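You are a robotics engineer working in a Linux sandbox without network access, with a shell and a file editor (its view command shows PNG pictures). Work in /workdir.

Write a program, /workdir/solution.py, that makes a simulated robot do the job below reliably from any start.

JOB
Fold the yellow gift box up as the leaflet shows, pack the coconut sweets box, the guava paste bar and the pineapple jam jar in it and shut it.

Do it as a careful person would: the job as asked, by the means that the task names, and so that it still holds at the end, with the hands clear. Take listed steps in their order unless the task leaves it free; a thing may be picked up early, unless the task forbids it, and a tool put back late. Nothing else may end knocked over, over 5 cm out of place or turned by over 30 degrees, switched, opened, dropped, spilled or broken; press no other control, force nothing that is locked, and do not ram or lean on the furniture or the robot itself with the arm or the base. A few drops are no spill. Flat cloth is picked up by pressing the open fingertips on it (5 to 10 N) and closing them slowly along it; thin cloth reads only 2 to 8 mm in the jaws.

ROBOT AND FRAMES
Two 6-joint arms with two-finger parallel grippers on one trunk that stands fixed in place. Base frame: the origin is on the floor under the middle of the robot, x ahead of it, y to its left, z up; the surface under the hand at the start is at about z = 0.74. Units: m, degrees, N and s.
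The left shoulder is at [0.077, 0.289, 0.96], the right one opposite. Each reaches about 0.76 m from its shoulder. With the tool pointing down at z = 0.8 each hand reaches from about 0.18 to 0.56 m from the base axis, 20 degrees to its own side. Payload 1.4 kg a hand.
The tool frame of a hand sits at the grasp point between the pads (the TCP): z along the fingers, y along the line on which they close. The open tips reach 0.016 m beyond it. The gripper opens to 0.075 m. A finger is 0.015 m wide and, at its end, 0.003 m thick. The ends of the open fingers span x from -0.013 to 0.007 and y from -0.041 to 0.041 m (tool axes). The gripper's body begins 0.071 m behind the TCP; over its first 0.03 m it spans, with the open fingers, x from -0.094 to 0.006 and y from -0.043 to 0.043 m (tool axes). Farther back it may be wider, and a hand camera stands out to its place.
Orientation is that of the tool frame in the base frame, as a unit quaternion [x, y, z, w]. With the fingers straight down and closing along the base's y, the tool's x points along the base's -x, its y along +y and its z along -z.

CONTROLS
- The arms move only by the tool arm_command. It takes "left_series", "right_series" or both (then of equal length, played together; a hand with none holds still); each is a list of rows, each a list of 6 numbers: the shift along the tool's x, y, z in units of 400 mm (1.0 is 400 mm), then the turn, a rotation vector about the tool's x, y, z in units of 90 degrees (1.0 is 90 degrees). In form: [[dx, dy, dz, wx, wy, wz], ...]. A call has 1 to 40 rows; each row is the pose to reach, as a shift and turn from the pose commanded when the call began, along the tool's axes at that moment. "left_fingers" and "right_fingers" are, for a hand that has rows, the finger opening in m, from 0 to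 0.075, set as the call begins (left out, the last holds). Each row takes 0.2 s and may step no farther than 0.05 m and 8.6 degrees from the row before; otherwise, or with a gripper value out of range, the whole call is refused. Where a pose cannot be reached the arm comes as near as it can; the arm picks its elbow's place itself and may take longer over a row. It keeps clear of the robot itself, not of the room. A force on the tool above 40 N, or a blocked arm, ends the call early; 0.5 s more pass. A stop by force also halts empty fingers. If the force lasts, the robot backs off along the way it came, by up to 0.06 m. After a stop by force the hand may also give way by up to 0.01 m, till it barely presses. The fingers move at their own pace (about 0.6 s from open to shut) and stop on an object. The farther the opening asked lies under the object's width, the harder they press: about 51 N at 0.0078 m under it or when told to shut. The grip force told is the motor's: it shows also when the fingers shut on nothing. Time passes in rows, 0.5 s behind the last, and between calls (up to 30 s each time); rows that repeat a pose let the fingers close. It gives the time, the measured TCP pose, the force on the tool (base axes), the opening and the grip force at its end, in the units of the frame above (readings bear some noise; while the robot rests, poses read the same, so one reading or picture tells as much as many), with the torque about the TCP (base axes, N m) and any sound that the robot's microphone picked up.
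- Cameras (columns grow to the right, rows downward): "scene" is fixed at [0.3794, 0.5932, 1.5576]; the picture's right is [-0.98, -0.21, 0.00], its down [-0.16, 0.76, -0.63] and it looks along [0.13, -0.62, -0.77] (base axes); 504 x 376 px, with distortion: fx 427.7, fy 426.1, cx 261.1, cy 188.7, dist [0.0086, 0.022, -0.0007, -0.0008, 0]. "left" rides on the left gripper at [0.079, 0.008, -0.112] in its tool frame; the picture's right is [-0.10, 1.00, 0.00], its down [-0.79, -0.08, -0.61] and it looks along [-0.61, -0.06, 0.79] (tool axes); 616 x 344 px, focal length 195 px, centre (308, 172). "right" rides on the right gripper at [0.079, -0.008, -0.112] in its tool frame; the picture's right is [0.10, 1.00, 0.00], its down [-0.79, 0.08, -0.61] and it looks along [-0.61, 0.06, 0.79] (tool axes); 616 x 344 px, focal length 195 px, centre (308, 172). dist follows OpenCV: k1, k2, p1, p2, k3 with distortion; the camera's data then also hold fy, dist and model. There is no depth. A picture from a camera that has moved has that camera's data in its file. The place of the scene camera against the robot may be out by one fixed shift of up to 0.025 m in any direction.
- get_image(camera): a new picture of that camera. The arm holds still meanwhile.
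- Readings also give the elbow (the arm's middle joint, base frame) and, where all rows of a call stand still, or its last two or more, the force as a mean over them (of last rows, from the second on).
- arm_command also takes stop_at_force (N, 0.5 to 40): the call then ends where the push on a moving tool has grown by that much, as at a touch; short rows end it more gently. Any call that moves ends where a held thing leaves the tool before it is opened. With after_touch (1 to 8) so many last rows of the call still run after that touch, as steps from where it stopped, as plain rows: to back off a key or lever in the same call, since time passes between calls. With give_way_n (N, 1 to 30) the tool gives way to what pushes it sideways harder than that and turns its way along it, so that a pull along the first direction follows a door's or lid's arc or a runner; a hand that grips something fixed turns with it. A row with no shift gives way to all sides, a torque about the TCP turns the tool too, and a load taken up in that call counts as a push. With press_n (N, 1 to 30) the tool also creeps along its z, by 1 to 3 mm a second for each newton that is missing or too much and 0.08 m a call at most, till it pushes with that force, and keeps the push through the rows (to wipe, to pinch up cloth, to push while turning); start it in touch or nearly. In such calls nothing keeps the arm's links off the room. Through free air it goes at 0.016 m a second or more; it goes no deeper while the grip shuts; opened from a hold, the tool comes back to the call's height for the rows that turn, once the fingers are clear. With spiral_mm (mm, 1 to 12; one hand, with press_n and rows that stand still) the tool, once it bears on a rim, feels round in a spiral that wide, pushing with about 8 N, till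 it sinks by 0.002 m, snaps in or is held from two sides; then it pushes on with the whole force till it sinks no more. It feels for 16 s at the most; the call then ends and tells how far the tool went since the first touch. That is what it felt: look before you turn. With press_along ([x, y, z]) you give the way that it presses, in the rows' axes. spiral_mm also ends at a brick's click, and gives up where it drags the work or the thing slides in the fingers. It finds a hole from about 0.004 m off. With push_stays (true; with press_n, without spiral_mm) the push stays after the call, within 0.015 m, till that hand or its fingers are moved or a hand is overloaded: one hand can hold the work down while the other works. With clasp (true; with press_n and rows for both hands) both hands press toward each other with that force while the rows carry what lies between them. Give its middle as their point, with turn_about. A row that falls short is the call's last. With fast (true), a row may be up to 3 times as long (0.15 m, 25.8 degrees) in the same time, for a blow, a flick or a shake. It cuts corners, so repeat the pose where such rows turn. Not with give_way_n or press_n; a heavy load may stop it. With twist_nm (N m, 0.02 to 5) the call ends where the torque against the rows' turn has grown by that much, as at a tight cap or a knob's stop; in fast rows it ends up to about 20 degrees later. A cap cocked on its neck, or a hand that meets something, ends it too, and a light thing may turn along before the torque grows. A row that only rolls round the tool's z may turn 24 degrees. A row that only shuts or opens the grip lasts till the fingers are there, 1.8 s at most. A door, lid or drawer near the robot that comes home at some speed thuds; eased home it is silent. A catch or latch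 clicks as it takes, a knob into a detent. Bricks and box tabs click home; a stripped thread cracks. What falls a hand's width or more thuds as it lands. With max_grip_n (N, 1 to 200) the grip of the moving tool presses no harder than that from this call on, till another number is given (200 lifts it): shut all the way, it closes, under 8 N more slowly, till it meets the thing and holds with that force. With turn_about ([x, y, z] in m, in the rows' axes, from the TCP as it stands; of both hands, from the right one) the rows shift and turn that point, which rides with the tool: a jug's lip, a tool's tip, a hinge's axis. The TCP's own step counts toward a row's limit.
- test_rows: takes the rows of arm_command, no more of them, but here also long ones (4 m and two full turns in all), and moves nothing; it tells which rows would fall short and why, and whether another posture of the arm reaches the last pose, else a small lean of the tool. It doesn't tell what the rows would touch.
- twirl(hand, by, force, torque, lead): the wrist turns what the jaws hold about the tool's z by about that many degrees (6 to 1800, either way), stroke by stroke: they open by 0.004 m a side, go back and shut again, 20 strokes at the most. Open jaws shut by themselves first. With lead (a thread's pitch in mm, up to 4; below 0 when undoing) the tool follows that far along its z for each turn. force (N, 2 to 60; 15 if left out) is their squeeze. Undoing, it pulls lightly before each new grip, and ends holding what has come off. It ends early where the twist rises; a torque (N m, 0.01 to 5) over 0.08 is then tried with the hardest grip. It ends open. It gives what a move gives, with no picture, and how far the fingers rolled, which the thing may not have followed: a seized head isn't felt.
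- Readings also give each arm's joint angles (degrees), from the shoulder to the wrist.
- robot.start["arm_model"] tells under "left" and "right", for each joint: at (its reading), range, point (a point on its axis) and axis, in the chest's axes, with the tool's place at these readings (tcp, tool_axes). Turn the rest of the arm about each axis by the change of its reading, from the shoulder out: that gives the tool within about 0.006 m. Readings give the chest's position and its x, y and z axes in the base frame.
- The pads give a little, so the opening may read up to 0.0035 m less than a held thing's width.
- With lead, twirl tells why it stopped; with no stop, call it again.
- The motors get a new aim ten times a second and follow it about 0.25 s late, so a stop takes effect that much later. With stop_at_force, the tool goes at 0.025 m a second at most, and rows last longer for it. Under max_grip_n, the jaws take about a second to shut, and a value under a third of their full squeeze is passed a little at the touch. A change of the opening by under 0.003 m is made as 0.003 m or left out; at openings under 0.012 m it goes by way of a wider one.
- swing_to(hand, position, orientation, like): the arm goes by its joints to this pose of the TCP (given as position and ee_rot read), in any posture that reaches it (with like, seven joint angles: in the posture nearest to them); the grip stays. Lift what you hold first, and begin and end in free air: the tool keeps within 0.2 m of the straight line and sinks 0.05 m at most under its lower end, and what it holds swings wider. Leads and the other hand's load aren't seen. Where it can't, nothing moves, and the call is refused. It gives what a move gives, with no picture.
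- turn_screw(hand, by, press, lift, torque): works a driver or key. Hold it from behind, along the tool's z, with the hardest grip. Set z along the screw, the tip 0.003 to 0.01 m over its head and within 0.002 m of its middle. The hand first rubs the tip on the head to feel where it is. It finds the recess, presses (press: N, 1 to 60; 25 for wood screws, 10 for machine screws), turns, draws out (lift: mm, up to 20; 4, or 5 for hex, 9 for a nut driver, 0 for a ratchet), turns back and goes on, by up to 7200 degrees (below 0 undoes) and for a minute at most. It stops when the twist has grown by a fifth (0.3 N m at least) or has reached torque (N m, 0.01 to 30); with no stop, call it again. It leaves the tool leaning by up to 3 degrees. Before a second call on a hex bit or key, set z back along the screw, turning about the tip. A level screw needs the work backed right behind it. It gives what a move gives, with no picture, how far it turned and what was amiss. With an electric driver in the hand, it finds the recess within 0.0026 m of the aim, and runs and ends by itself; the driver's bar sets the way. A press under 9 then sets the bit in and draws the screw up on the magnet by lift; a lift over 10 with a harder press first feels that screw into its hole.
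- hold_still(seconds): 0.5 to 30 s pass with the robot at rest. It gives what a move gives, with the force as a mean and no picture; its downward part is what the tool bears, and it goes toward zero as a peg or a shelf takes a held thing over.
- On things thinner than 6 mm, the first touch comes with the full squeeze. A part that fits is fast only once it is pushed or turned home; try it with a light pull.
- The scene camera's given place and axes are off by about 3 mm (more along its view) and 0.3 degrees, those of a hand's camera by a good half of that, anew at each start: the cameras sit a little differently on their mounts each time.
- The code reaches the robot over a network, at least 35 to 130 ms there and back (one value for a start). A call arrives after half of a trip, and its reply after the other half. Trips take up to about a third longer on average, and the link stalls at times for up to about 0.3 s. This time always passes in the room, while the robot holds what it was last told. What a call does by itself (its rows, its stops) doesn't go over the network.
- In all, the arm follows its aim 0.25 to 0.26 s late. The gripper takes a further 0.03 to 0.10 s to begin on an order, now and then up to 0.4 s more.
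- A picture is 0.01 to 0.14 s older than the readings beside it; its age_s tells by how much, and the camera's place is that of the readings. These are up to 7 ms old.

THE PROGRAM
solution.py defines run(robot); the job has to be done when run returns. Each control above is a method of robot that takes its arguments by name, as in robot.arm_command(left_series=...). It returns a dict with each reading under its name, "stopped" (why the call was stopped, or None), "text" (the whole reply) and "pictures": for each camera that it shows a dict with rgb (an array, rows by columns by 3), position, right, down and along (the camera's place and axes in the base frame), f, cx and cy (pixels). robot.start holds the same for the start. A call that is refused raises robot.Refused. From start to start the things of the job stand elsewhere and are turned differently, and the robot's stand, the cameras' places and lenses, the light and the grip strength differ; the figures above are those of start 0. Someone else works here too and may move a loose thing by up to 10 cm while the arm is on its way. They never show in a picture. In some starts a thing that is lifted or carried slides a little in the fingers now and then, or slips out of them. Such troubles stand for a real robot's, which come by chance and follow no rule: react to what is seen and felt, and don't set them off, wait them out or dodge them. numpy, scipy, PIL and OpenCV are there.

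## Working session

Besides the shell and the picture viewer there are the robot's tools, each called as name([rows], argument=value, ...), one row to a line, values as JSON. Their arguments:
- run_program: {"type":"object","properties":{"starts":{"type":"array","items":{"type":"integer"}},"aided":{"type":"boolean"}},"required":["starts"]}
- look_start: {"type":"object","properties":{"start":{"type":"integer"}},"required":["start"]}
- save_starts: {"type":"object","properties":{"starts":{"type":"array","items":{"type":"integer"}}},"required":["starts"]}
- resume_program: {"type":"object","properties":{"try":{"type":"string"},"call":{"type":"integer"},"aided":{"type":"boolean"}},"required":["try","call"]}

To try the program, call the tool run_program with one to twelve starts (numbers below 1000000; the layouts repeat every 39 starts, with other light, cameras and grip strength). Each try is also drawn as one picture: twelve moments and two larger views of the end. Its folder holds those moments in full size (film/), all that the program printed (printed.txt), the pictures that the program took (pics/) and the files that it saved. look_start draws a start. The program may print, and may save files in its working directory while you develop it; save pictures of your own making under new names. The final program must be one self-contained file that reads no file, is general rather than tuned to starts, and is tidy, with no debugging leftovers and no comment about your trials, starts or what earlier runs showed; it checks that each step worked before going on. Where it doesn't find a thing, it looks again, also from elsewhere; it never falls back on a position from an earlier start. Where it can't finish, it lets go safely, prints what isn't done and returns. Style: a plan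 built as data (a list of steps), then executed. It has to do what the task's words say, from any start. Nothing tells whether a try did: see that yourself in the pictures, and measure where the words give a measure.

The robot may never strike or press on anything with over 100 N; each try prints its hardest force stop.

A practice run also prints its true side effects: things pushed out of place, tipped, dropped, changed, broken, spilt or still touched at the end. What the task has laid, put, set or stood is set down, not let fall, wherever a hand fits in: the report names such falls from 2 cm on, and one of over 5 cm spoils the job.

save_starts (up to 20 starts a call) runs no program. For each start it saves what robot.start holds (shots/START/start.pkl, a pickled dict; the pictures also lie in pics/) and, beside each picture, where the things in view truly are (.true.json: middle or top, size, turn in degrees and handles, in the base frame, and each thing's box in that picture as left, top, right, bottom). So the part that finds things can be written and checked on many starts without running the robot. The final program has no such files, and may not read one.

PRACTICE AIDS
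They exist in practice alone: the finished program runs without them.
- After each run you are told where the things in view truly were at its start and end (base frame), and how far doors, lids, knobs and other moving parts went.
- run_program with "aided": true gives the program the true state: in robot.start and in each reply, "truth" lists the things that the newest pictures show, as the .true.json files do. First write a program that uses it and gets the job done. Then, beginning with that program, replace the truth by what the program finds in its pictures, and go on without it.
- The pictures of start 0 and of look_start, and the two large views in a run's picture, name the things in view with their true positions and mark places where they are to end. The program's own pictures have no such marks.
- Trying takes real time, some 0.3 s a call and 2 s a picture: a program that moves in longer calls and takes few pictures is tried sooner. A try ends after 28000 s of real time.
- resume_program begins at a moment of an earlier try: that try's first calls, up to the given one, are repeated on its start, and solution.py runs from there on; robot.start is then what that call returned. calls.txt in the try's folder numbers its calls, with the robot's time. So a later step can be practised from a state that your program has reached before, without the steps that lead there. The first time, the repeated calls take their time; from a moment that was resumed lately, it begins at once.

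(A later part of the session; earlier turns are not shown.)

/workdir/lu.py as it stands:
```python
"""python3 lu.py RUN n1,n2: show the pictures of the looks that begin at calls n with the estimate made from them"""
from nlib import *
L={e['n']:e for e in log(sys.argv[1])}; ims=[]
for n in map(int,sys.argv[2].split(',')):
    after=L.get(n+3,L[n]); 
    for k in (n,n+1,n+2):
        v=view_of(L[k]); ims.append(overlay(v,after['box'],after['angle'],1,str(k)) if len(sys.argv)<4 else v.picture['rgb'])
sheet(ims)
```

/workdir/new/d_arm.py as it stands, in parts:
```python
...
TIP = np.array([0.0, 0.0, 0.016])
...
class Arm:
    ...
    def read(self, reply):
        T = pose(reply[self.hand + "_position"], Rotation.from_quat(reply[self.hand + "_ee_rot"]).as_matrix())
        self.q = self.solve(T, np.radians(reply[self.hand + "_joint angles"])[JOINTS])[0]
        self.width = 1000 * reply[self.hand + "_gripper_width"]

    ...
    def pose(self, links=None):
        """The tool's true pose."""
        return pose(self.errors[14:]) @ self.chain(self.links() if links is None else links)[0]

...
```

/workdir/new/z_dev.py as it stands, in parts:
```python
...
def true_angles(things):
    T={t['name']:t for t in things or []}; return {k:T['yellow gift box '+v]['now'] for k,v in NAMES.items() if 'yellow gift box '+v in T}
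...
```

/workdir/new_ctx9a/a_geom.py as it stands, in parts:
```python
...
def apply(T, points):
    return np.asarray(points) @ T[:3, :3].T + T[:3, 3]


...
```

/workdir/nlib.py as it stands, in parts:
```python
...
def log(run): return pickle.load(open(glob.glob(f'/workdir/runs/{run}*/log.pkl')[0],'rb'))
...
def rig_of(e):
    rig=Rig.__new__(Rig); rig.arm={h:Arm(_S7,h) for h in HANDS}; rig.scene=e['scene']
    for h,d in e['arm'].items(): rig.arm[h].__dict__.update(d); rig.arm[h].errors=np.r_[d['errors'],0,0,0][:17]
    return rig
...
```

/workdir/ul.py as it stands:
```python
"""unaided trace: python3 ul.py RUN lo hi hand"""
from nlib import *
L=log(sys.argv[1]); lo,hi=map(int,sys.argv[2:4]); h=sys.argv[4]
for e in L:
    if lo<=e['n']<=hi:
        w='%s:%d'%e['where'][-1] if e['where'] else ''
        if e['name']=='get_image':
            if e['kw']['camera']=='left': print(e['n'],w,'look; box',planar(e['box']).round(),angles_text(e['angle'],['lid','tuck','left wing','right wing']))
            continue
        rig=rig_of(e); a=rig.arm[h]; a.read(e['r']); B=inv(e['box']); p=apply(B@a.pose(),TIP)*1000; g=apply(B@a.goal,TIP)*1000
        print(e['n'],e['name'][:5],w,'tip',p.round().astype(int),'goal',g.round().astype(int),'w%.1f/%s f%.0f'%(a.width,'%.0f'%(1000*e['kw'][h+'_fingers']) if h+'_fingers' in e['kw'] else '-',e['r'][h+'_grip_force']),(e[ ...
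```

```bash
cd /workdir; cat runs/089_start201/detail.txt | tail -22; python3 ul.py 089_start201 253 345 left | cut -c1-130
```

```text
0 ok n41 t74  
1 ok n85 t142  
2 ok n108 t173  
3 ok n159 t275  
4 ok n176 t301  
5 ok n204 t345  
6 ok n220 t369  
7 ok n252 t420  
8 ok n268 t444  
9 ok n283 t466  
10 FAIL n337 t551  
  ! 365 stopped in row 3 (left hand): the held thing left  [('lock_side', 1175)]
10 FAIL n416 t673  
  ! 456 stopped in row 5 (left hand): the held thing left  [('lock_side', 1176)]
10 FAIL n481 t774  
253 arm_c prepare:1439 tip [ 34 159  76] goal [ 35 159  77] w0.0/- f44 
254 arm_c prepare:1439 tip [ 34 159  76] goal [ 35 159  77] w0.0/- f44 
255 arm_c fold_flap:1047 tip [-72 183  92] goal [-72 183  93] w0.0/0 f44 
256 fold_flap:1047 look; box [452. 160.   5.] lid5 tuck0 Lw0 Rw0
259 arm_c fold_flap:1048 tip [-94 168  32] goal [-85 170  32] w0.0/- f44 
260 arm_c fold_flap:1049 tip [-67 134  22] goal [-67 133  23] w0.0/- f44 
261 arm_c fold_flap:1052 tip [-37 123  24] goal [-32 121  24] w0.0/- f44 
262 arm_c fold_flap:1052 tip [-20  93  24] goal [-21  90  25] w0.0/- f44 
263 arm_c fold_flap:1052 tip [-40  66  22] goal [-40  63  24] w0.0/- f44 
264 hold_ fold_flap:1053 tip [-39  65  22] goal [-40  63  24] w0.0/- f44 
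265 arm_c fold_flap:1054 tip [-33 154  74] goal [-34 156  74] w0.0/- f44 
266 fold_flap:1056 look; box [451. 160.   5.] lid6 tuck0 Lw0 Rw0
269 arm_c prepare:1439 tip [-37 155  75] goal [-37 157  74] w0.0/- f44 
270 arm_c prepare:1439 tip [-36 155  75] goal [-37 157  74] w0.0/- f44 
271 arm_c raise_side:1078 tip [-17 232  67] goal [-15 233  70] w0.0/0 f44 
272 raise_side:1078 look; box [453. 160.   5.] lid6 tuck0 Lw0 Rw0
275 arm_c raise_side:1079 tip [-16 233  67] goal [-14 234  70] w0.0/- f44 
276 arm_c raise_side:1080 tip [-19 220   9] goal [-15 223  12] w0.0/- f44 
277 arm_c raise_side:1081 tip [-18 189   5] goal [-15 190   6] w0.0/- f44 
278 arm_c raise_side:1082 tip [-14 193   3] goal [-15 190   6] w0.0/- f44 
279 arm_c raise_side:1084 tip [-15  99  85] goal [-15  95  85] w0.0/- f44 
280 arm_c raise_side:1085 tip [-15 178  38] goal [-15 178  40] w0.0/- f44 
281 raise_side:1087 look; box [453. 159.   5.] lid6 tuck0 Lw0 Rw0
284 arm_c prepare:1439 tip [-18 182  38] goal [-19 182  40] w0.0/- f44 
285 arm_c prepare:1439 tip [-19 182  38] goal [-19 182  40] w0.0/- f44 
286 arm_c lock_side:1174 tip [101 105 108] goal [103 108 110] w0.0/0 f44 
287 arm_c lock_side:1174 tip [ 46 109 109] goal [ 42 108 110] w0.0/- f44 
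288 arm_c lock_side:1174 tip [ 19 214 109] goal [ 20 215 110] w0.0/- f44 
289 arm_c lock_side:1175 tip [-17 189  57] goal [-15 190  57] w0.0/0 f44 
290 lock_side:1175 look; box [458. 155.   5.] lid6 tuck0 Lw0 Rw0
293 arm_c lock_side:1175 tip [-18 142  72] goal [-15 139  74] w0.0/- f43 
294 arm_c lock_side:1175 tip [-15 132  75] goal [-15 121  77] w11.8/12 f0 
295 arm_c lock_side:1175 tip [ -7 124  69] goal [-15 102  75] w23.0/24 f0 
296 arm_c lock_side:1175 tip [ -3 121  61] goal [-15  95  66] w35.8/36 f0 
297 arm_c lock_side:1175 tip [ -3 118  49] goal [-15  90  54] w45.1/46 f0 
298 arm_c lock_side:1175 tip [ -8 101  34] goal [-15  86  42] w48.0/48 f0 
299 arm_c lock_side:1175 tip [-8 99 35] goal [-15  85  35] w42.9/43 f0 
300 arm_c lock_side:1175 tip [-14 101  21] goal [-15  85  30] w39.0/39 f0 
301 arm_c lock_side:1175 tip [-19 102  13] goal [-15  86  25] w33.9/34 f0 
302 arm_c lock_side:1175 tip [-25  99   7] goal [-15  89  20] w26.6/27 f0 
303 arm_c lock_side:1176 tip [-28 113   0] goal [-15  95   5] w26.2/- f0 
304 arm_c lock_side:1176 tip [-27 104   0] goal [-15  95   5] w1.3/0 f1 
305 arm_c lock_side:1176 tip [-22 100   7] goal [-15  95  11] w0.0/- f44 
306 arm_c lock_side:1176 tip [-28  99  -1] goal [-15  95   4] w0.0/- f44 
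307 arm_c lock_side:1176 tip [-28  99   0] goal [-15  95   4] w0.0/- f44 
308 arm_c lock_side:1176 tip [-25  99   2] goal [-15  95   7] w0.0/- f43 
309 arm_c lock_side:1176 tip [-21 107   9] goal [-15  95  14] w17.6/18 f0 
310 arm_c lock_side:1176 tip [-19 100  13] goal [-15  95  14] w0.0/0 f3 
311 arm_c lock_side:1176 tip [-32 100  -1] goal [-15  95   4] w0.0/- f3 
312 arm_c lock_side:1176 tip [-24 102   6] goal [-15  95   7] w0.0/- f2 
313 arm_c lock_side:1176 tip [-24 113   7] goal [-15  95   7] w27.5/28 f0 
314 arm_c lock_side:1176 tip [-16  99  70] goal [-15  95  72] w27.8/- f0 
315 arm_c lock_side:1179 tip [-17  91  81] goal [-15  88  85] w0.0/0 f43 
316 lock_side:1180 look; box [456. 157.   5.] lid7 tuck0 Lw0 Rw0
319 arm_c lock_side:1189 tip [-13  93  63] goal [-15  83  58] w0.0/- f44 
320 arm_c lock_side:1190 tip [-13  85  49] goal [-15  83  45] w0.0/- f44 
321 arm_c lock_side:1179 tip [-14  91  84] goal [-15  88  85] w0.0/0 f44 
322 lock_side:1180 look; box [465. 137.   1.] lid5 tuck0 Lw0 Rw0
325 arm_c lock_side:1189 tip [-17  83  62] goal [-15  83  58] w0.0/- f44 
326 arm_c lock_side:1190 tip [-17  84  50] goal [-15  83  45] w0.0/- f44 
327 arm_c lock_side:1179 tip [-14  90  84] goal [-15  88  85] w0.0/0 f44 
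328 lock_side:1180 look; box [466. 139.   1.] lid6 tuck0 Lw0 Rw0
331 arm_c withdraw:809 tip [-15  87  85] goal [-16  85  85] w0.0/0 f44 
332 arm_c withdraw:810 tip [-36 115 149] goal [-34 114 149] w0.0/- f44 
333 arm_c withdraw:812 tip [-165  205  196] goal [-164  205  195] w0.0/- f44 
334 arm_c withdraw:807 tip [-166  205  196] goal [-164  205  195] w0.0/- f44 
335 arm_c withdraw:807 tip [-166  205  196] goal [-164  205  195] w0.0/- f44 
336 arm_c withdraw:807 tip [-166  205  196] goal [-164  205  195] w0.0/- f44 
337 arm_c withdraw:812 tip [-166  205  196] goal [-164  205  195] w0.0/- f44 
338 arm_c prepare:1439 tip [-166  205  196] goal [-164  205  195] w0.0/- f44 
339 prepare:1439 look; box [466. 142.   1.] lid6 tuck0 Lw0 Rw0
342 arm_c prepare:1439 tip [-139  199  196] goal [-137  200  195] w0.0/- f44 
343 arm_c prepare:1439 tip [-139  199  196] goal [-137  200  195] w0.0/- f44 
344 arm_c prepare:1439 tip [-139  199  196] goal [-137  200  195] w0.0/- f44 
345 arm_c prepare:1439 tip [-139  199  196] goal [-137  200  195] w0.0/- f44 
```

```bash
cd /workdir; python3 ul.py 089_start210 280 300 left | grep lock_side | cut -c1-130; ./nmk "last=10,run='089_start201',first=9,attempts=1"; python3 lu.py 089_start201 290,316
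```

```text
294 arm_c lock_side:1174 tip [103 104 107] goal [105 108 110] w0.0/0 f43 
295 arm_c lock_side:1174 tip [ 46 109 108] goal [ 42 108 110] w0.0/- f43 
296 arm_c lock_side:1174 tip [ 19 214 109] goal [ 20 215 110] w0.0/- f44 
297 arm_c lock_side:1175 tip [-17 187  56] goal [-15 189  58] w0.0/0 f43 
298 lock_side:1175 look; box [457. 154.   5.] lid3 tuck0 Lw0 Rw0
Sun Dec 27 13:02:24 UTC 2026
resume 089_start201 268
```

resume_program(try="089_start201", call=268, aided=true)

```text
start 201: the program ran to its end; ended at 516 s after 43 calls; force stops 1, the hardest at 44 N; side effects: none; picture: runs/090_start201/film.png
truly, at the start (base frame, m): yellow gift box middle [0.48, 0.069, 0.741], turned -105.0 degrees; coconut sweets box middle [0.566, -0.212, 0.765], turned -77.0 degrees; yellow gift box inside top [0.484, 0.068, 0.743], turned -105.0 degrees; guava paste bar middle [0.483, -0.228, 0.762], turned -77.0 degrees; pineapple jam jar middle [0.402, -0.243, 0.769], turned -80.0 degrees; yellow gift box right front ear middle [0.371, -0.025, 0.741], turned to -0.0 degrees (shut 90.0, open 0.0); yellow gift box front wall middle [0.402, 0.09, 0.741], turned to 0.0 degrees (shut 90.0, open 0.0); yellow gift box right inner wall middle [0.432, -0.106, 0.741], turned to 0.0 degrees (shut 90.0, open 0.0); sweets board middle [0.483, -0.228, 0.745], turned -80.0 degrees; yellow gift box right wall top middle [0.44, -0.079, 0.741], turned to 0.0 degrees (shut 90.0, open 0.0); yellow gift box right outer wall middle [0.447, -0.051, 0.741], turned to -0.0 degrees (shut 90.0, open 0.0); yellow gift box left front ear middle [0.434, 0.205, 0.741], turned to -0.0 degrees (shut 90.0, open 0.0); yellow gift box right back ear middle [0.526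, -0.068, 0.741], turned to 0.0 degrees (shut 90.0, open 0.0); yellow gift box left outer wall middle [0.513, 0.188, 0.741], turned to -0.0 degrees (shut 90.0, open 0.0); yellow gift box back wall middle [0.56, 0.047, 0.741], turned to -0.0 degrees (shut 90.0, open 0.0); yellow gift box left wall top middle [0.521, 0.216, 0.741], turned to 0.0 degrees (shut 90.0, open 0.0)
truly, at the end (base frame, m): yellow gift box middle [0.451, 0.158, 0.741], turned -83.0 degrees; coconut sweets box middle [0.566, -0.212, 0.765], turned -77.0 degrees; yellow gift box inside top [0.455, 0.159, 0.743], turned -83.0 degrees; guava paste bar middle [0.483, -0.228, 0.762], turned -77.0 degrees; pineapple jam jar middle [0.402, -0.243, 0.769], turned -80.0 degrees; yellow gift box left inner wall middle [0.433, 0.308, 0.806], turned to 1.1 degrees (shut 90.0, open 0.0); yellow gift box left front ear middle [0.391, 0.245, 0.775], turned to 93.2 degrees (shut 90.0, open 0.0); yellow gift box left wall top middle [0.435, 0.291, 0.783], turned to 1.0 degrees (shut 90.0, open 0.0); yellow gift box left lid wing middle [0.495, 0.269, 0.849], turned to 1.0 degrees (shut 90.0, open 0.0); yellow gift box left outer wall middle [0.438, 0.272, 0.761], turned to 50.0 degrees (shut 90.0, open 0.0); sweets board middle [0.483, -0.228, 0.745], turned -80.0 degrees; yellow gift box left back ear middle [0.472, 0.258, 0.767], turned to 86.4 degrees (shut 90.0, open 0.0); yellow gift box tuck flap middle [0.506, 0.164, 0.924], turned to 0.6 degrees (shut 90.0, open 0.0); yellow gift box front wall middle [0.38, 0.15, 0.762], turned to 56.1 degrees (shut 90.0, open 0.0); yellow gift box lid middle [0.508, 0.165, 0.847], turned to 4.0 degrees (shut 90.0, open 0.0); yellow gift box right inner wall middle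 [0.471, -0.022, 0.743], turned to 0.6 degrees (shut 90.0, open 0.0)
truly, parts that move: yellow gift box right front ear turns from 90 (shut) to 0 (open) degrees: -0 at the start, -0 to 154 on the way, 89.9 at the end; yellow gift box front wall turns from 90 (shut) to 0 (open) degrees: 0 at the start, 0 to 96.8 on the way, 56.1 at the end; yellow gift box right inner wall turns from 90 (shut) to 0 (open) degrees: 0 at the start, 0 to 0.6 on the way, 0.6 at the end; yellow gift box right wall top turns from 90 (shut) to 0 (open) degrees: 0 at the start, 0 to 0.9 on the way, 0.8 at the end; yellow gift box right outer wall turns from 90 (shut) to 0 (open) degrees: -0 at the start, -0.7 to 1.9 on the way, 0.8 at the end; yellow gift box left front ear turns from 90 (shut) to 0 (open) degrees: -0 at the start, -0 to 160.6 on the way, 93.2 at the end; yellow gift box right back ear turns from 90 (shut) to 0 (open) degrees: 0 at the start, -33.5 to 153.3 on the way, 89 at the end; yellow gift box left outer wall turns from 90 (shut) to 0 (open) degrees: -0 at the start, -0 to 91.2 on the way, 50 at the end
lock the left wall: the move was stopped: stopped in row 7 (left hand): the force on the tool passed its limit at 44 N (the readings are from after the stop); the commanded pose is now the measured one
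10 FAIL n311 t515 (450,158,6) front56 back87 Lo50
```

View /workdir/v/a.png

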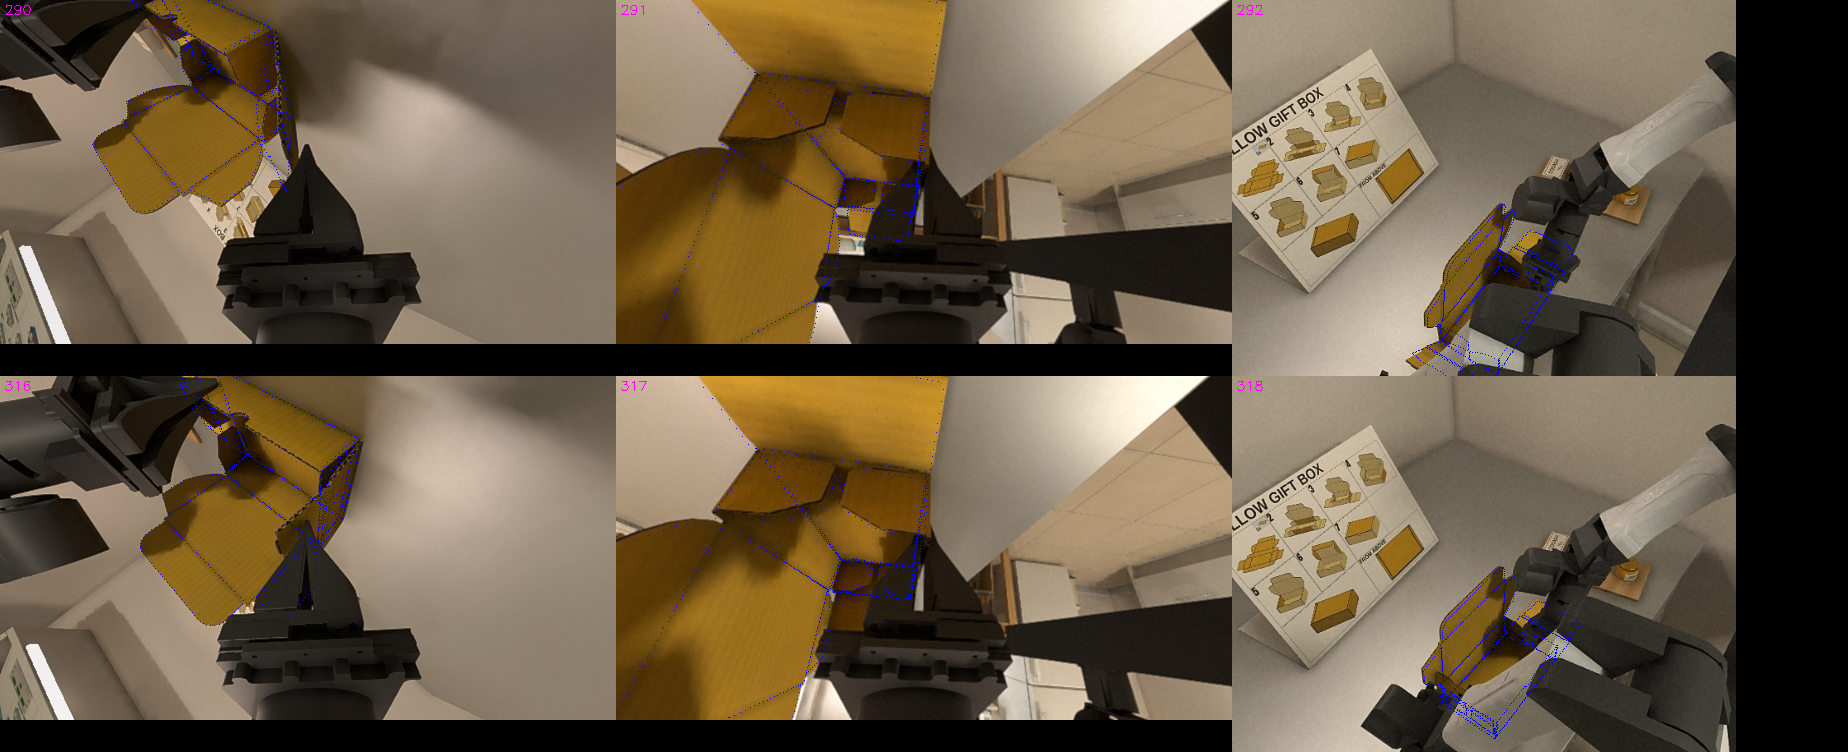

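```bash
cd /workdir; python3 tr.py 090_start201 279 304 front,back,Lo,Lt,Li,Lfe,Lbe,Lw,lid | cut -c1-190;  python3 ul.py 089_start210 300 312 left | grep lock_side | cut -c1-130; echo; python3 tr.py 086_start15 290 312 front,back,Lo,Lt,Li,Lfe,Lbe | grep -E "roll|square" | cut -c1-190
```

```text
279 raise_side:1084 l(-16,99,85)e(-1,3,0)a1 w0.0 box+8,-6,-1 front86 Lfe93 Lbe89 Lo87 Lt6 Li5 Lw0  
280 raise_side:1085 l(-15,179,38)e(0,0,-2)a1 w0.0 box+8,-6,-1 front86 back80 Lfe93 Lbe86 Lo41 Lt1 Li1  
284 hold:797:756 r(-60,-58,28)e(6,0,2)a1 w2.6 box+1,+0,-1 front86 back80 Lfe93 Lbe86 Lo41 Lt1 Li1  
285 hold:799 box+1,+0,-1 front86 back80 Lfe93 Lbe86 Lo41 Lt1 Li1  
286 lock_side:1174:1098 l(100,104,107)e(-3,-4,-3)a1 w0.0 box+1,+0,-1 front86 lid4 Lbe86 Lt1 Li1 Lw0  
287 lock_side:1174:1099 l(46,109,109)e(4,1,-1)a1 w0.0 box+0,+0,+0 z2 t2 front88 lid10 Lfe93 Lbe88 Lo41 Lt1 Li1 Lw8  
288 lock_side:1174:1100 l(18,213,109)e(-2,-2,-1)a1 w0.0 box+0,+0,+0 front87 back90 lid6 Lt1 Li1 Lw1  
289 lock_side:1175:1120 l(-17,189,56)e(-2,0,-1)a1 w0.0 box+0,+0,+0 front86 Lfe93 Lbe86 Lo41 Lt1 Li1 Lw1  
293 lock_side:1175:1121 l(-18,142,72)e(-3,2,-2)a1 w0.0 box+3,-2,+0 front86 Lfe93 Lbe87 Lo62 Lt2 Li2 Lw1  
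294 lock_side:1175:1123 l(-15,132,75)e(0,11,-2)a2 w11.8 box+4,-3,-1 front86 Lfe93 Lbe88 Lo74 Lt-2 Li-3 Lw1  
295 lock_side:1175:1123 l(-6,123,70)e(9,22,-4)a5 w23.0 r(-56,-68,27)e(7,-7,1)a2 w2.6 box+8,-13,-4 front87 Lfe93 Lbe89 Lo81 Lt-8 Li-10 Lw1  
296 lock_side:1175:1123 l(-4,120,60)e(11,26,-6)a5 w35.5 r(-55,-74,27)e(8,-13,1)a3 w2.6 box+10,-19,-4 front87 Lfe93 Lbe89 Lo80 Lt-7 Li-8 Lw2  
297 lock_side:1175:1123 l(-3,117,48)e(12,28,-6)a5 w45.1 r(-55,-78,27)e(8,-17,1)a4 w2.6 box+10,-23,-4 front87 Lfe93 Lbe88 Lo76 Lt-4 Li-5 Lw3  
298 lock_side:1175:1126 l(-4,116,38)e(11,29,-4)a5 w47.7 box+10,-24,-4 front87 Lfe93 Lbe88 Lo74 Lt-2 Li-2 Lw4  
299 lock_side:1175:1126 l(-3,97,41)e(12,13,6)a3 w43.8 box+10,-24,-4 front87 back89 Lfe97 Lbe97 Lo91 Lt9 Li-1 Lw1  
300 lock_side:1175:1126 l(-3,97,44)e(12,12,15)a3 w39.0 box+10,-25,-4 front87 back89 Lfe99 Lbe98 Lo91 Lt6 Li-1 Lw1  
301 lock_side:1175:1126 l(-3,95,46)e(12,9,22)a3 w33.6 box+10,-25,-4 front87 back89 Lfe104 Lbe104 Lo91 Lt8 Li-1 Lw1  
302 lock_side:1175:1126 l(-3,92,49)e(12,4,29)a4 w26.9 box+10,-25,-4 front87 back89 Lfe108 Lbe107 Lo91 Lt9 Li-1 Lw1  
303 lock_side:1176:1154 l(8,92,57)e(23,-3,52)a9 w26.9 r(-50,-81,28)e(12,-21,1)a6 w2.6 box+15,-29,-7 front87 Lfe97 Lbe94 Lo91 Lt7 Li5 Lw1  stopped in row 7 (left hand): 
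304 lock_side:1176:1154 box+16,-29,-6 front87 Lfe93 Lbe92 Lo90 Lt7 Li5 Lw1  
301 arm_c lock_side:1175 tip [-18 141  72] goal [-15 139  74] w0.0/- f43 
302 arm_c lock_side:1175 tip [-17 118  77] goal [-15 121  77] w12.0/12 f0 
303 arm_c lock_side:1175 tip [-19 101  73] goal [-15 102  75] w23.7/24 f0 
304 arm_c lock_side:1175 tip [-18  94  65] goal [-15  95  66] w36.0/36 f1 
305 arm_c lock_side:1175 tip [-18  88  54] goal [-15  90  54] w46.2/46 f1 
306 arm_c lock_side:1175 tip [-18  87  38] goal [-15  86  42] w49.5/48 f1 
307 arm_c lock_side:1175 tip [-18  88  29] goal [-15  85  35] w42.9/43 f1 
308 arm_c lock_side:1175 tip [-17  88  28] goal [-15  85  30] w39.3/39 f1 
309 arm_c lock_side:1175 tip [-17  89  23] goal [-15  86  25] w33.0/34 f2 
310 arm_c lock_side:1175 tip [-17  91  19] goal [-15  89  20] w26.7/27 f2 row 3 (left hand): the held thing left the tool; 
311 swing lock_side:1175 tip [-17  91  19] goal [-15  89  20] w26.7/- f2 
312 arm_c lock_side:1175 tip [-18  91  18] goal [-15  89  20] w26.7/27 f2 
```

```bash
cd /workdir; cat > w3.py <<'E'
from nlib import *
def wing_u(b,l,z=102): return 55.15-51*np.sin(np.radians(b-90))-(z-52.4)*np.sin(np.radians(b+l-90))
for r in sorted(glob.glob('runs/08[1-6]_*')+glob.glob('runs/09*')):
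    try: L=log(r[5:])
    except Exception: continue
    out=[];A={};seen=0;est=''
    for i,e in enumerate(L):
        if 'truth' not in e['r']: continue
        A.update(true_angles(e['r']['truth']))
        w=[x[0] for x in e['where']]
        if 'square_back' in w and seen<3:
            rig=rig_of(e); a=rig.arm['left']; a.read(e['r']); p=apply(inv(e['box'])@a.pose(),TIP)*1000
            out.append('b%.0f l%.1f'%(A['back'],A['lid'])+(' tip%.0f Lw%.0f'%(p[0],A['left wing']) if seen==1 else '')); seen+=1
            if seen==1: est0='%.0f/%.0f'%(e['angle']['back'],e['angle']['lid'])
        elif seen==3 and 'roll_straight' in w and 'approach' not in w:
            out.append('b%.1f l%.1f u%.1f est %s -> %.1f/%.1f u%.1f'%(A['back'],A['lid'],wing_u(A['back'],A['lid']),est0,e['angle']['back'],e['angle']['lid'],wing_u(e['angle']['back'],e['angle']['lid']))); seen=4
        elif seen==4 and 'roll_straight' in w and e['step']==12 and 'approach' not in w:
            out.append('R: b%.1f l%.1f u%.1f'%(A['back'],A['lid'],wing_u(A['back'],A['lid']))); seen=5
    if out: print(r[5:].ljust(13),' | '.join(out))
for r in sorted(glob.glob('runs/08[79]_*')):
    L=log(r[5:]); print(r[5:],*['%.1f/%.1f u%.1f'%(e['angle']['back'],e['angle']['lid'],wing_u(e['angle']['back'],e['angle']['lid'])) for s in (10,12) for e in [x for x in L if x['step']==s and 'roll_straight' in [w[0] for w in x['where']] and 'approach' not in [w[0] for w in x['where']]][:1]],sep='   ')
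E
python3 w3.py
```

```text
081_start41   b76 l0.1 | b76 l6.0 tip49 Lw8 | b85 l6.0
081_start56   b80 l2.7 | b80 l8.3 tip47 Lw8 | b89 l8.3
081_start71   b82 l3.5 | b82 l9.0 tip47 Lw8 | b90 l4.8
081_start77   b80 l3.0 | b80 l7.3 tip47 Lw7 | b89 l4.4
082_start117  b81 l2.2 | b81 l7.9 tip47 Lw8 | b89 l7.9
082_start118  b79 l1.0 | b79 l6.6 tip47 Lw8 | b88 l6.6
082_start155  b80 l2.5 | b80 l7.4 tip48 Lw7 | b89 l7.4
083_start120  b77 l1.4 | b77 l6.0 tip50 Lw8 | b87 l6.0
083_start121  b79 l0.1 | b79 l5.4 tip49 Lw9 | b89 l5.4
083_start122  b79 l1.3 | b79 l7.5 tip49 Lw9 | b88 l2.7
083_start123  b78 l0.1 | b78 l5.9 tip48 Lw8 | b87 l5.9
083_start126  b82 l2.6 | b82 l7.4 tip48 Lw8 | b90 l7.4
084_start123  b82 l0.2 | b82 l7.3 tip53 Lw6 | b87 l7.3
085_start123  b80 l0.3 | b80 l7.5 tip54 Lw6 | b87 l7.5
086_start125  b80 l0.0 | b80 l5.8 tip48 Lw8 | b89 l5.8 | b88.8 l5.8 u52.2 est 79/1 -> 88.2/3.0 u55.8 | R: b88.6 l1.1 u56.7
086_start15   b78 l0.1 | b78 l6.5 tip49 Lw9 | b88 l6.5 | b87.7 l6.5 u53.6 est 77/2 -> 85.9/3.4 u59.4 | R: b88.1 l1.0 u57.6
086_start16   b79 l0.0 | b79 l5.7 tip48 Lw9 | b88 l1.4 | b86.5 l1.4 u60.1 est 77/2 -> 87.1/2.4 u58.1 | R: b88.0 l0.9 u57.9
086_start17   b79 l4.0 | b79 l9.1 tip46 Lw7 | b88 l9.1 | b88.4 l9.1 u50.1 est 77/6 -> 86.6/7.7 u54.4 | R: b88.0 l5.2 u54.2
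086_start29   b80 l-0.1 | b80 l6.0 tip49 Lw9 | b89 l6.0 | b88.7 l6.0 u52.2 est 79/1 -> 87.6/2.7 u56.9 | R: b88.2 l1.2 u57.3
090_start201  b80 l4.4 | b80 l10.0 tip46 Lw8 | b90 l5.9 | b90.3 l5.9 u49.5 est 78/6 -> 88.9/7.5 u50.6
087_start200   86.5/2.2 u59.4   89.0/-0.0 u56.9
087_start201   87.3/10.2 u51.0   89.0/6.8 u51.0
087_start202   88.1/2.8 u56.0   89.0/-0.3 u57.2
087_start203   85.7/3.9 u59.3   89.0/-0.1 u57.0
087_start204   88.2/5.9 u53.2   89.0/4.4 u53.1
087_start205   90.0/5.4 u50.5   89.0/5.2 u52.4
089_start201   89.1/7.4 u50.4
089_start206   87.5/2.9 u57.0   89.0/0.6 u56.4
089_start207   84.9/3.3 u61.2   89.0/-0.0 u56.9
089_start208   87.2/3.0 u57.4   89.0/0.1 u56.8
089_start209   87.2/4.8 u55.9   89.0/1.8 u55.4
089_start210   85.8/4.4 u58.7   89.0/1.0 u56.1
089_start211   88.9/6.1 u51.9   89.0/4.2 u53.3
089_start212   87.4/2.6 u57.6   89.0/-0.4 u57.2
```

```bash
cd /workdir; for r in 086_start17 086_start16; do python3 - $r <<'E'
from nlib import *
L=log(sys.argv[1]); last=None; out=[]
for e in L:
    if e['step'] in(3,4,5,6,7,8) and e['name']!='get_image':
        A=true_angles(e['r']['truth'])
        if 'lid' in A and (last is None or abs(A['lid']-last)>1.2): last=A['lid']; w=e['where'][-1]; out.append('%d %s:%d b%.0f l%.1f t%.0f'%(e['n'],w[0][:7],w[1],A.get('back',-1),A['lid'],A.get('tuck',-99)))
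print(sys.argv[1],*out,sep='\n  ')
E
done; grep -n "def raise_back" runs/086_start17/solution.py; sed -n '/def raise_back/,/job.look("back")/p' runs/086_start17/solution.py | tail -9 | cut -c1-80
```

```text
086_start17
  122 raise_b:990 b0 l0.0 t0
  136 raise_b:1002 b4 l3.3 t0
  137 raise_b:1006 b107 l14.1 t2
  139 raise_b:1008 b58 l5.3 t2
  148 raise_b:1014 b131 l4.0 t1
  149 raise_b:1014 b135 l-1.2 t1
  150 raise_b:1015 b134 l3.7 t0
086_start16
  122 raise_b:990 b0 l0.1 t-0
  136 raise_b:1002 b3 l2.7 t0
  137 raise_b:1006 b109 l9.9 t2
  138 raise_b:1007 b110 l8.6 t2
  139 raise_b:1008 b59 l1.1 t1
  149 raise_b:1014 b136 l-3.8 t1
  150 raise_b:1015 b131 l0.4 t1
979:def raise_back(job):
    if start < 52:
        lifting = {15: finger(polar(200, 15) + (-16, 0, -19)), 30: finger(polar(
                   45: finger(polar(175, 45)), **{a: finger(polar(171, a), 62) f
        job.move("right", [finger((225, 0, 20))] * (start >= 8) + [T for a, T in
        job.rig.wait(5)
        job.move("right", [finger(polar(173, a), 62) for a in (100, 85, 70, 50)]
        job.angle["back"] = 58
    job.move("right", finger(polar(150, 35), 66), step=20, hold=3)
    job.look("back")
```

```bash
cd /workdir
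tail -22 runs/089_start206/detail.txt; ./nmk "last=20,run='089_start206',first=16,attempts=2"
```

```text
8 ok n268 t426  
9 ok n283 t447  
  ! 301 stopped in row 3 (left hand): the held thing left  [('lock_side', 1175)]
10 ok n316 t494  
11 ok n346 t534  
  ! 361 stopped in row 3 (right hand): the held thing left [('lock_side', 1175)]
12 ok n375 t570  
   search 387 coco 0.55 None
   fit 392 coco 0.55 None
13 FAIL n394 t609  
   search 396 coco 0.55 None
13 ok n419 t655  
14 ok n443 t698  
   fit 449 pine 0.56 None
15 ok n467 t735  
16 ok n483 t758  
17 ok n507 t795  
18 ok n534 t844  
19 ok n566 t902  
20 FAIL n597 t949  
20 FAIL n634 t998  
20 FAIL n644 t1011  
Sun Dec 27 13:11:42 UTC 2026
resume 089_start206 467
```

resume_program(try="089_start206", call=467, aided=true)

```text
start 206: the program ran to its end; ended at 975 s after 154 calls; force stops 0; side effects: sweets box lid is still touched; sweets box flap is still touched; sweets box does not stay where it was left; guava paste does not stay where it was left; pineapple jam does not stay where it was left; picture: runs/091_start206/film.png
truly, at the start (base frame, m): yellow gift box middle [0.458, 0.094, 0.741], turned -80.0 degrees; coconut sweets box middle [0.603, -0.145, 0.765], turned -55.0 degrees; yellow gift box inside top [0.462, 0.095, 0.743], turned -80.0 degrees; guava paste bar middle [0.531, -0.19, 0.762], turned -55.0 degrees; pineapple jam jar middle [0.462, -0.234, 0.769], turned -58.0 degrees; yellow gift box front wall middle [0.378, 0.08, 0.741], turned to 0.0 degrees (shut 90.0, open 0.0); yellow gift box left front ear middle [0.358, 0.197, 0.741], turned to -0.0 degrees (shut 90.0, open 0.0); yellow gift box right front ear middle [0.399, -0.038, 0.741], turned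 to -0.0 degrees (shut 90.0, open 0.0); yellow gift box left outer wall middle [0.436, 0.216, 0.741], turned to -0.0 degrees (shut 90.0, open 0.0); yellow gift box left wall top middle [0.431, 0.244, 0.741], turned to 0.0 degrees (shut 90.0, open 0.0); sweets board middle [0.531, -0.19, 0.745], turned -58.0 degrees; yellow gift box right inner wall middle [0.49, -0.085, 0.741], turned to 0.0 degrees (shut 90.0, open 0.0); yellow gift box right outer wall middle [0.48, -0.028, 0.741], turned to -0.0 degrees (shut 90.0, open 0.0); yellow gift box left inner wall middle [0.426, 0.272, 0.741], turned to 0.0 degrees (shut 90.0, open 0.0); yellow gift box right wall top middle [0.485, -0.057, 0.741], turned to 0.0 degrees (shut 90.0, open 0.0); yellow gift box back wall middle [0.539, 0.108, 0.741], turned to -0.0 degrees (shut 90.0, open 0.0)
truly, at the end (base frame, m): yellow gift box middle [0.299, 0.324, 0.79], turned -21.0 degrees; coconut sweets box middle [0.242, 0.321, 0.8], turned 68.0 degrees; yellow gift box inside top [0.3, 0.327, 0.793], turned -21.0 degrees; guava paste bar middle [0.286, 0.305, 0.795], turned 68.0 degrees; pineapple jam jar middle [0.332, 0.27, 0.795], turned -45.0 degrees; yellow gift box tuck flap middle [0.311, 0.335, 0.952], turned to 132.9 degrees (shut 90.0, open 0.0); yellow gift box lid middle [0.316, 0.353, 0.913], turned to -15.9 degrees (shut 90.0, open 0.0); yellow gift box left lid wing middle [0.227, 0.367, 0.917], turned to 85.3 degrees (shut 90.0, open 0.0); yellow gift box right lid wing middle [0.399, 0.303, 0.91], turned to 61.6 degrees (shut 90.0, open 0.0); yellow gift box back wall middle [0.317, 0.365, 0.835], turned to 87.8 degrees (shut 90.0, open 0.0); yellow gift box left wall top middle [0.205, 0.34, 0.841], turned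 to 84.6 degrees (shut 90.0, open 0.0); yellow gift box left inner wall middle [0.211, 0.348, 0.818], turned to 94.5 degrees (shut 90.0, open 0.0); yellow gift box right wall top middle [0.383, 0.272, 0.833], turned to 95.1 degrees (shut 90.0, open 0.0); yellow gift box front wall middle [0.277, 0.266, 0.792], turned to 89.8 degrees (shut 90.0, open 0.0); yellow gift box right inner wall middle [0.382, 0.282, 0.809], turned to 84.1 degrees (shut 90.0, open 0.0); yellow gift box right outer wall middle [0.388, 0.279, 0.809], turned to 89.5 degrees (shut 90.0, open 0.0)
truly, parts that move: yellow gift box front wall turns from 90 (shut) to 0 (open) degrees: 0 at the start, 0 to 94.8 on the way, 89.8 at the end; yellow gift box left front ear turns from 90 (shut) to 0 (open) degrees: -0 at the start, -0 to 157.7 on the way, 89.5 at the end; yellow gift box right front ear turns from 90 (shut) to 0 (open) degrees: -0 at the start, -0 to 151.4 on the way, 89.5 at the end; yellow gift box left outer wall turns from 90 (shut) to 0 (open) degrees: -0 at the start, -0 to 90.6 on the way, 89.5 at the end; yellow gift box left wall top turns from 90 (shut) to 0 (open) degrees: 0 at the start, 0 to 98.2 on the way, 84.6 at the end; yellow gift box right inner wall turns from 90 (shut) to 0 (open) degrees: 0 at the start, 0 to 103.7 on the way, 84.1 at the end; yellow gift box right outer wall turns from 90 (shut) to 0 (open) degrees: -0 at the start, -0.6 to 90.5 on the way, 89.5 at the end; yellow gift box left inner wall turns from 90 (shut) to 0 (open) degrees: 0 at the start, 0 to 108.7 on the way, 94.5 at the end
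shut the lid: the lid is caught on its way down
20 FAIL n600 t948 (406,106,42) lid13 tuck90 Rt95 Rw66
shut the lid: the lid is caught on its way down
20 FAIL n621 t975 (299,324,68) lid-16 tuck133 Rt95 Rw62
```

```bash
cd /workdir; python3 ul.py 089_start206 566 644 left | cut -c1-110
```

```text
567 arm_c prepare:1439 tip [-13  93  31] goal [-9 93 34] w9.0/- f37 
568 arm_c prepare:1439 tip [-92  42  32] goal [-95  47  34] w9.0/- f37 
569 prepare:1439 look; box [415. 125.  45.] lid1 tuck56 Lw75 Rw71
572 arm_c prepare:1439 tip [-16  95  32] goal [-12  96  34] w9.0/- f36 
573 arm_c prepare:1441 tip [-14  94  34] goal [-12  96  34] w9.0/- f37 
574 arm_c prepare:1441 tip [-13  97  34] goal [-12  96  34] w29.9/30 f0 
575 arm_c prepare:1441 tip [-13 121 122] goal [-12 121 122] w29.9/- f0 
576 arm_c prepare:1441 tip [ 67 241 196] goal [ 69 242 195] w29.9/- f0 
577 arm_c shut_lid:1364 tip [ 73  10 208] goal [ 74  10 210] w43.9/44 f0 
578 shut_lid:1364 look; box [418. 123.  44.] lid2 tuck55 Lw75 Rw71
581 arm_c shut_lid:1366 tip [ 59  11 178] goal [ 58  10 180] w43.9/- f0 
582 arm_c shut_lid:1371 tip [ 49  14 168] goal [ 51  10 171] w43.9/- f0 
583 arm_c shut_lid:1371 tip [ 39  14 159] goal [ 41  10 161] w43.9/- f1 
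584 arm_c shut_lid:1371 tip [ 34  15 148] goal [ 36  10 151] w44.2/- f2 
585 arm_c shut_lid:1371 tip [ 35  15 139] goal [ 37  10 144] w44.2/- f2 
586 arm_c shut_lid:1375 tip [ 21  14 135] goal [ 23  10 138] w32.9/33 f1 
587 arm_c shut_lid:1375 tip [ 22  15 132] goal [ 25  10 136] w26.5/28 f2 
588 arm_c shut_lid:1375 tip [ 28  15 130] goal [ 28  10 133] w21.9/22 f2 
589 arm_c shut_lid:1375 tip [ 11  14 119] goal [  7  10 122] w21.9/22 f3 
590 arm_c shut_lid:1375 tip [  1  14 112] goal [ -9  10 107] w22.1/22 f3 
591 arm_c shut_lid:1375 tip [ -2  14 111] goal [-21  10  88] w22.3/22 f5 
592 arm_c withdraw:809 tip [ -4  13 107] goal [-21  10  88] w33.1/34 f5 
593 arm_c withdraw:810 tip [-54   9 152] goal [-54  10 153] w35.4/- f0 
594 arm_c withdraw:812 tip [ 67 240 196] goal [ 68 241 195] w35.4/- f0 
595 look:1520 look; box [419. 125.  44.] lid2 tuck53 Lw75 Rw71
598 arm_c prepare:1439 tip [-14 121 123] goal [-12 121 122] w30.6/30 f0 
599 prepare:1439 look; box [403. 142.  31.] lid15 tuck58 Lw75 Rw71
602 arm_c prepare:1439 tip [-15 104  65] goal [-12  98  70] w30.4/- f0 
603 arm_c prepare:1439 tip [-15 100  30] goal [-12  95  34] w30.4/- f0 
604 arm_c prepare:1439 tip [-13  94  35] goal [-12  95  34] w9.0/0 f37 
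605 arm_c prepare:1439 tip [-36  63  34] goal [-37  68  34] w9.0/- f37 
606 prepare:1439 look; box [415. 125.  45.] lid13 tuck61 Lw75 Rw71
609 arm_c prepare:1439 tip [-18  98  33] goal [-16 101  34] w9.0/- f37 
610 arm_c prepare:1441 tip [-16  99  35] goal [-16 101  34] w9.0/- f38 
611 arm_c prepare:1441 tip [-16 102  32] goal [-16 101  34] w29.9/30 f0 
612 arm_c prepare:1441 tip [-12 121 123] goal [-12 121 122] w29.9/- f0 
613 arm_c prepare:1441 tip [ 66 245 195] goal [ 67 245 195] w29.9/- f0 
614 arm_c shut_lid:1364 tip [ 37  11 203] goal [ 39  10 205] w43.9/44 f0 
615 shut_lid:1364 look; box [421. 121.  44.] lid12 tuck63 Lw75 Rw71
618 arm_c shut_lid:1366 tip [ 31  12 168] goal [ 30  10 171] w43.9/- f0 
619 arm_c shut_lid:1371 tip [ 28  13 154] goal [ 27  10 159] w43.9/- f0 
620 arm_c shut_lid:1371 tip [ 20  11 147] goal [ 20  10 153] w43.9/- f0 
621 arm_c shut_lid:1371 tip [ 19  11 136] goal [ 17  10 142] w43.9/- f1 
622 arm_c shut_lid:1371 tip [ 23  11 124] goal [ 20  10 135] w43.9/- f1 
623 arm_c shut_lid:1375 tip [ 20  13 121] goal [ 14  10 134] w31.7/33 f0 
624 arm_c shut_lid:1375 tip [ 22  14 119] goal [ 17  10 132] w25.8/28 f2 
625 arm_c shut_lid:1375 tip [ 21  15 117] goal [ 20  10 130] w21.2/22 f1 
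626 arm_c shut_lid:1375 tip [  9  13 114] goal [  7  10 122] w21.2/22 f2 
627 arm_c shut_lid:1375 tip [  1  13 108] goal [ -9  10 107] w21.4/22 f3 
628 arm_c shut_lid:1375 tip [  1  11 113] goal [-21  10  88] w21.9/22 f6 
629 arm_c withdraw:809 tip [ -3  10 108] goal [-21  10  88] w34.5/34 f6 
630 arm_c withdraw:810 tip [-56  10 145] goal [-54  10 153] w34.5/- f5 
631 arm_c withdraw:812 tip [ 66 241 192] goal [ 67 239 195] w34.7/- f6 
632 look:1520 look; box [417. 126.  44.] lid12 tuck63 Lw75 Rw71
635 arm_c shut_lid:1364 tip [ 37  10 203] goal [ 39  10 205] w43.7/44 f0 
636 shut_lid:1364 look; box [417. 126.  44.] lid12 tuck63 Lw75 Rw71
639 arm_c withdraw:809 tip [ 37  10 202] goal [ 39  10 205] w55.7/56 f0 
640 arm_c withdraw:810 tip [ 44  16 281] goal [ 43  21 283] w55.7/- f0 
641 arm_c withdraw:812 tip [ 67 238 196] goal [ 67 239 195] w55.7/- f0 
642 look:1520 look; box [417. 126.  44.] lid12 tuck63 Lw75 Rw71
```

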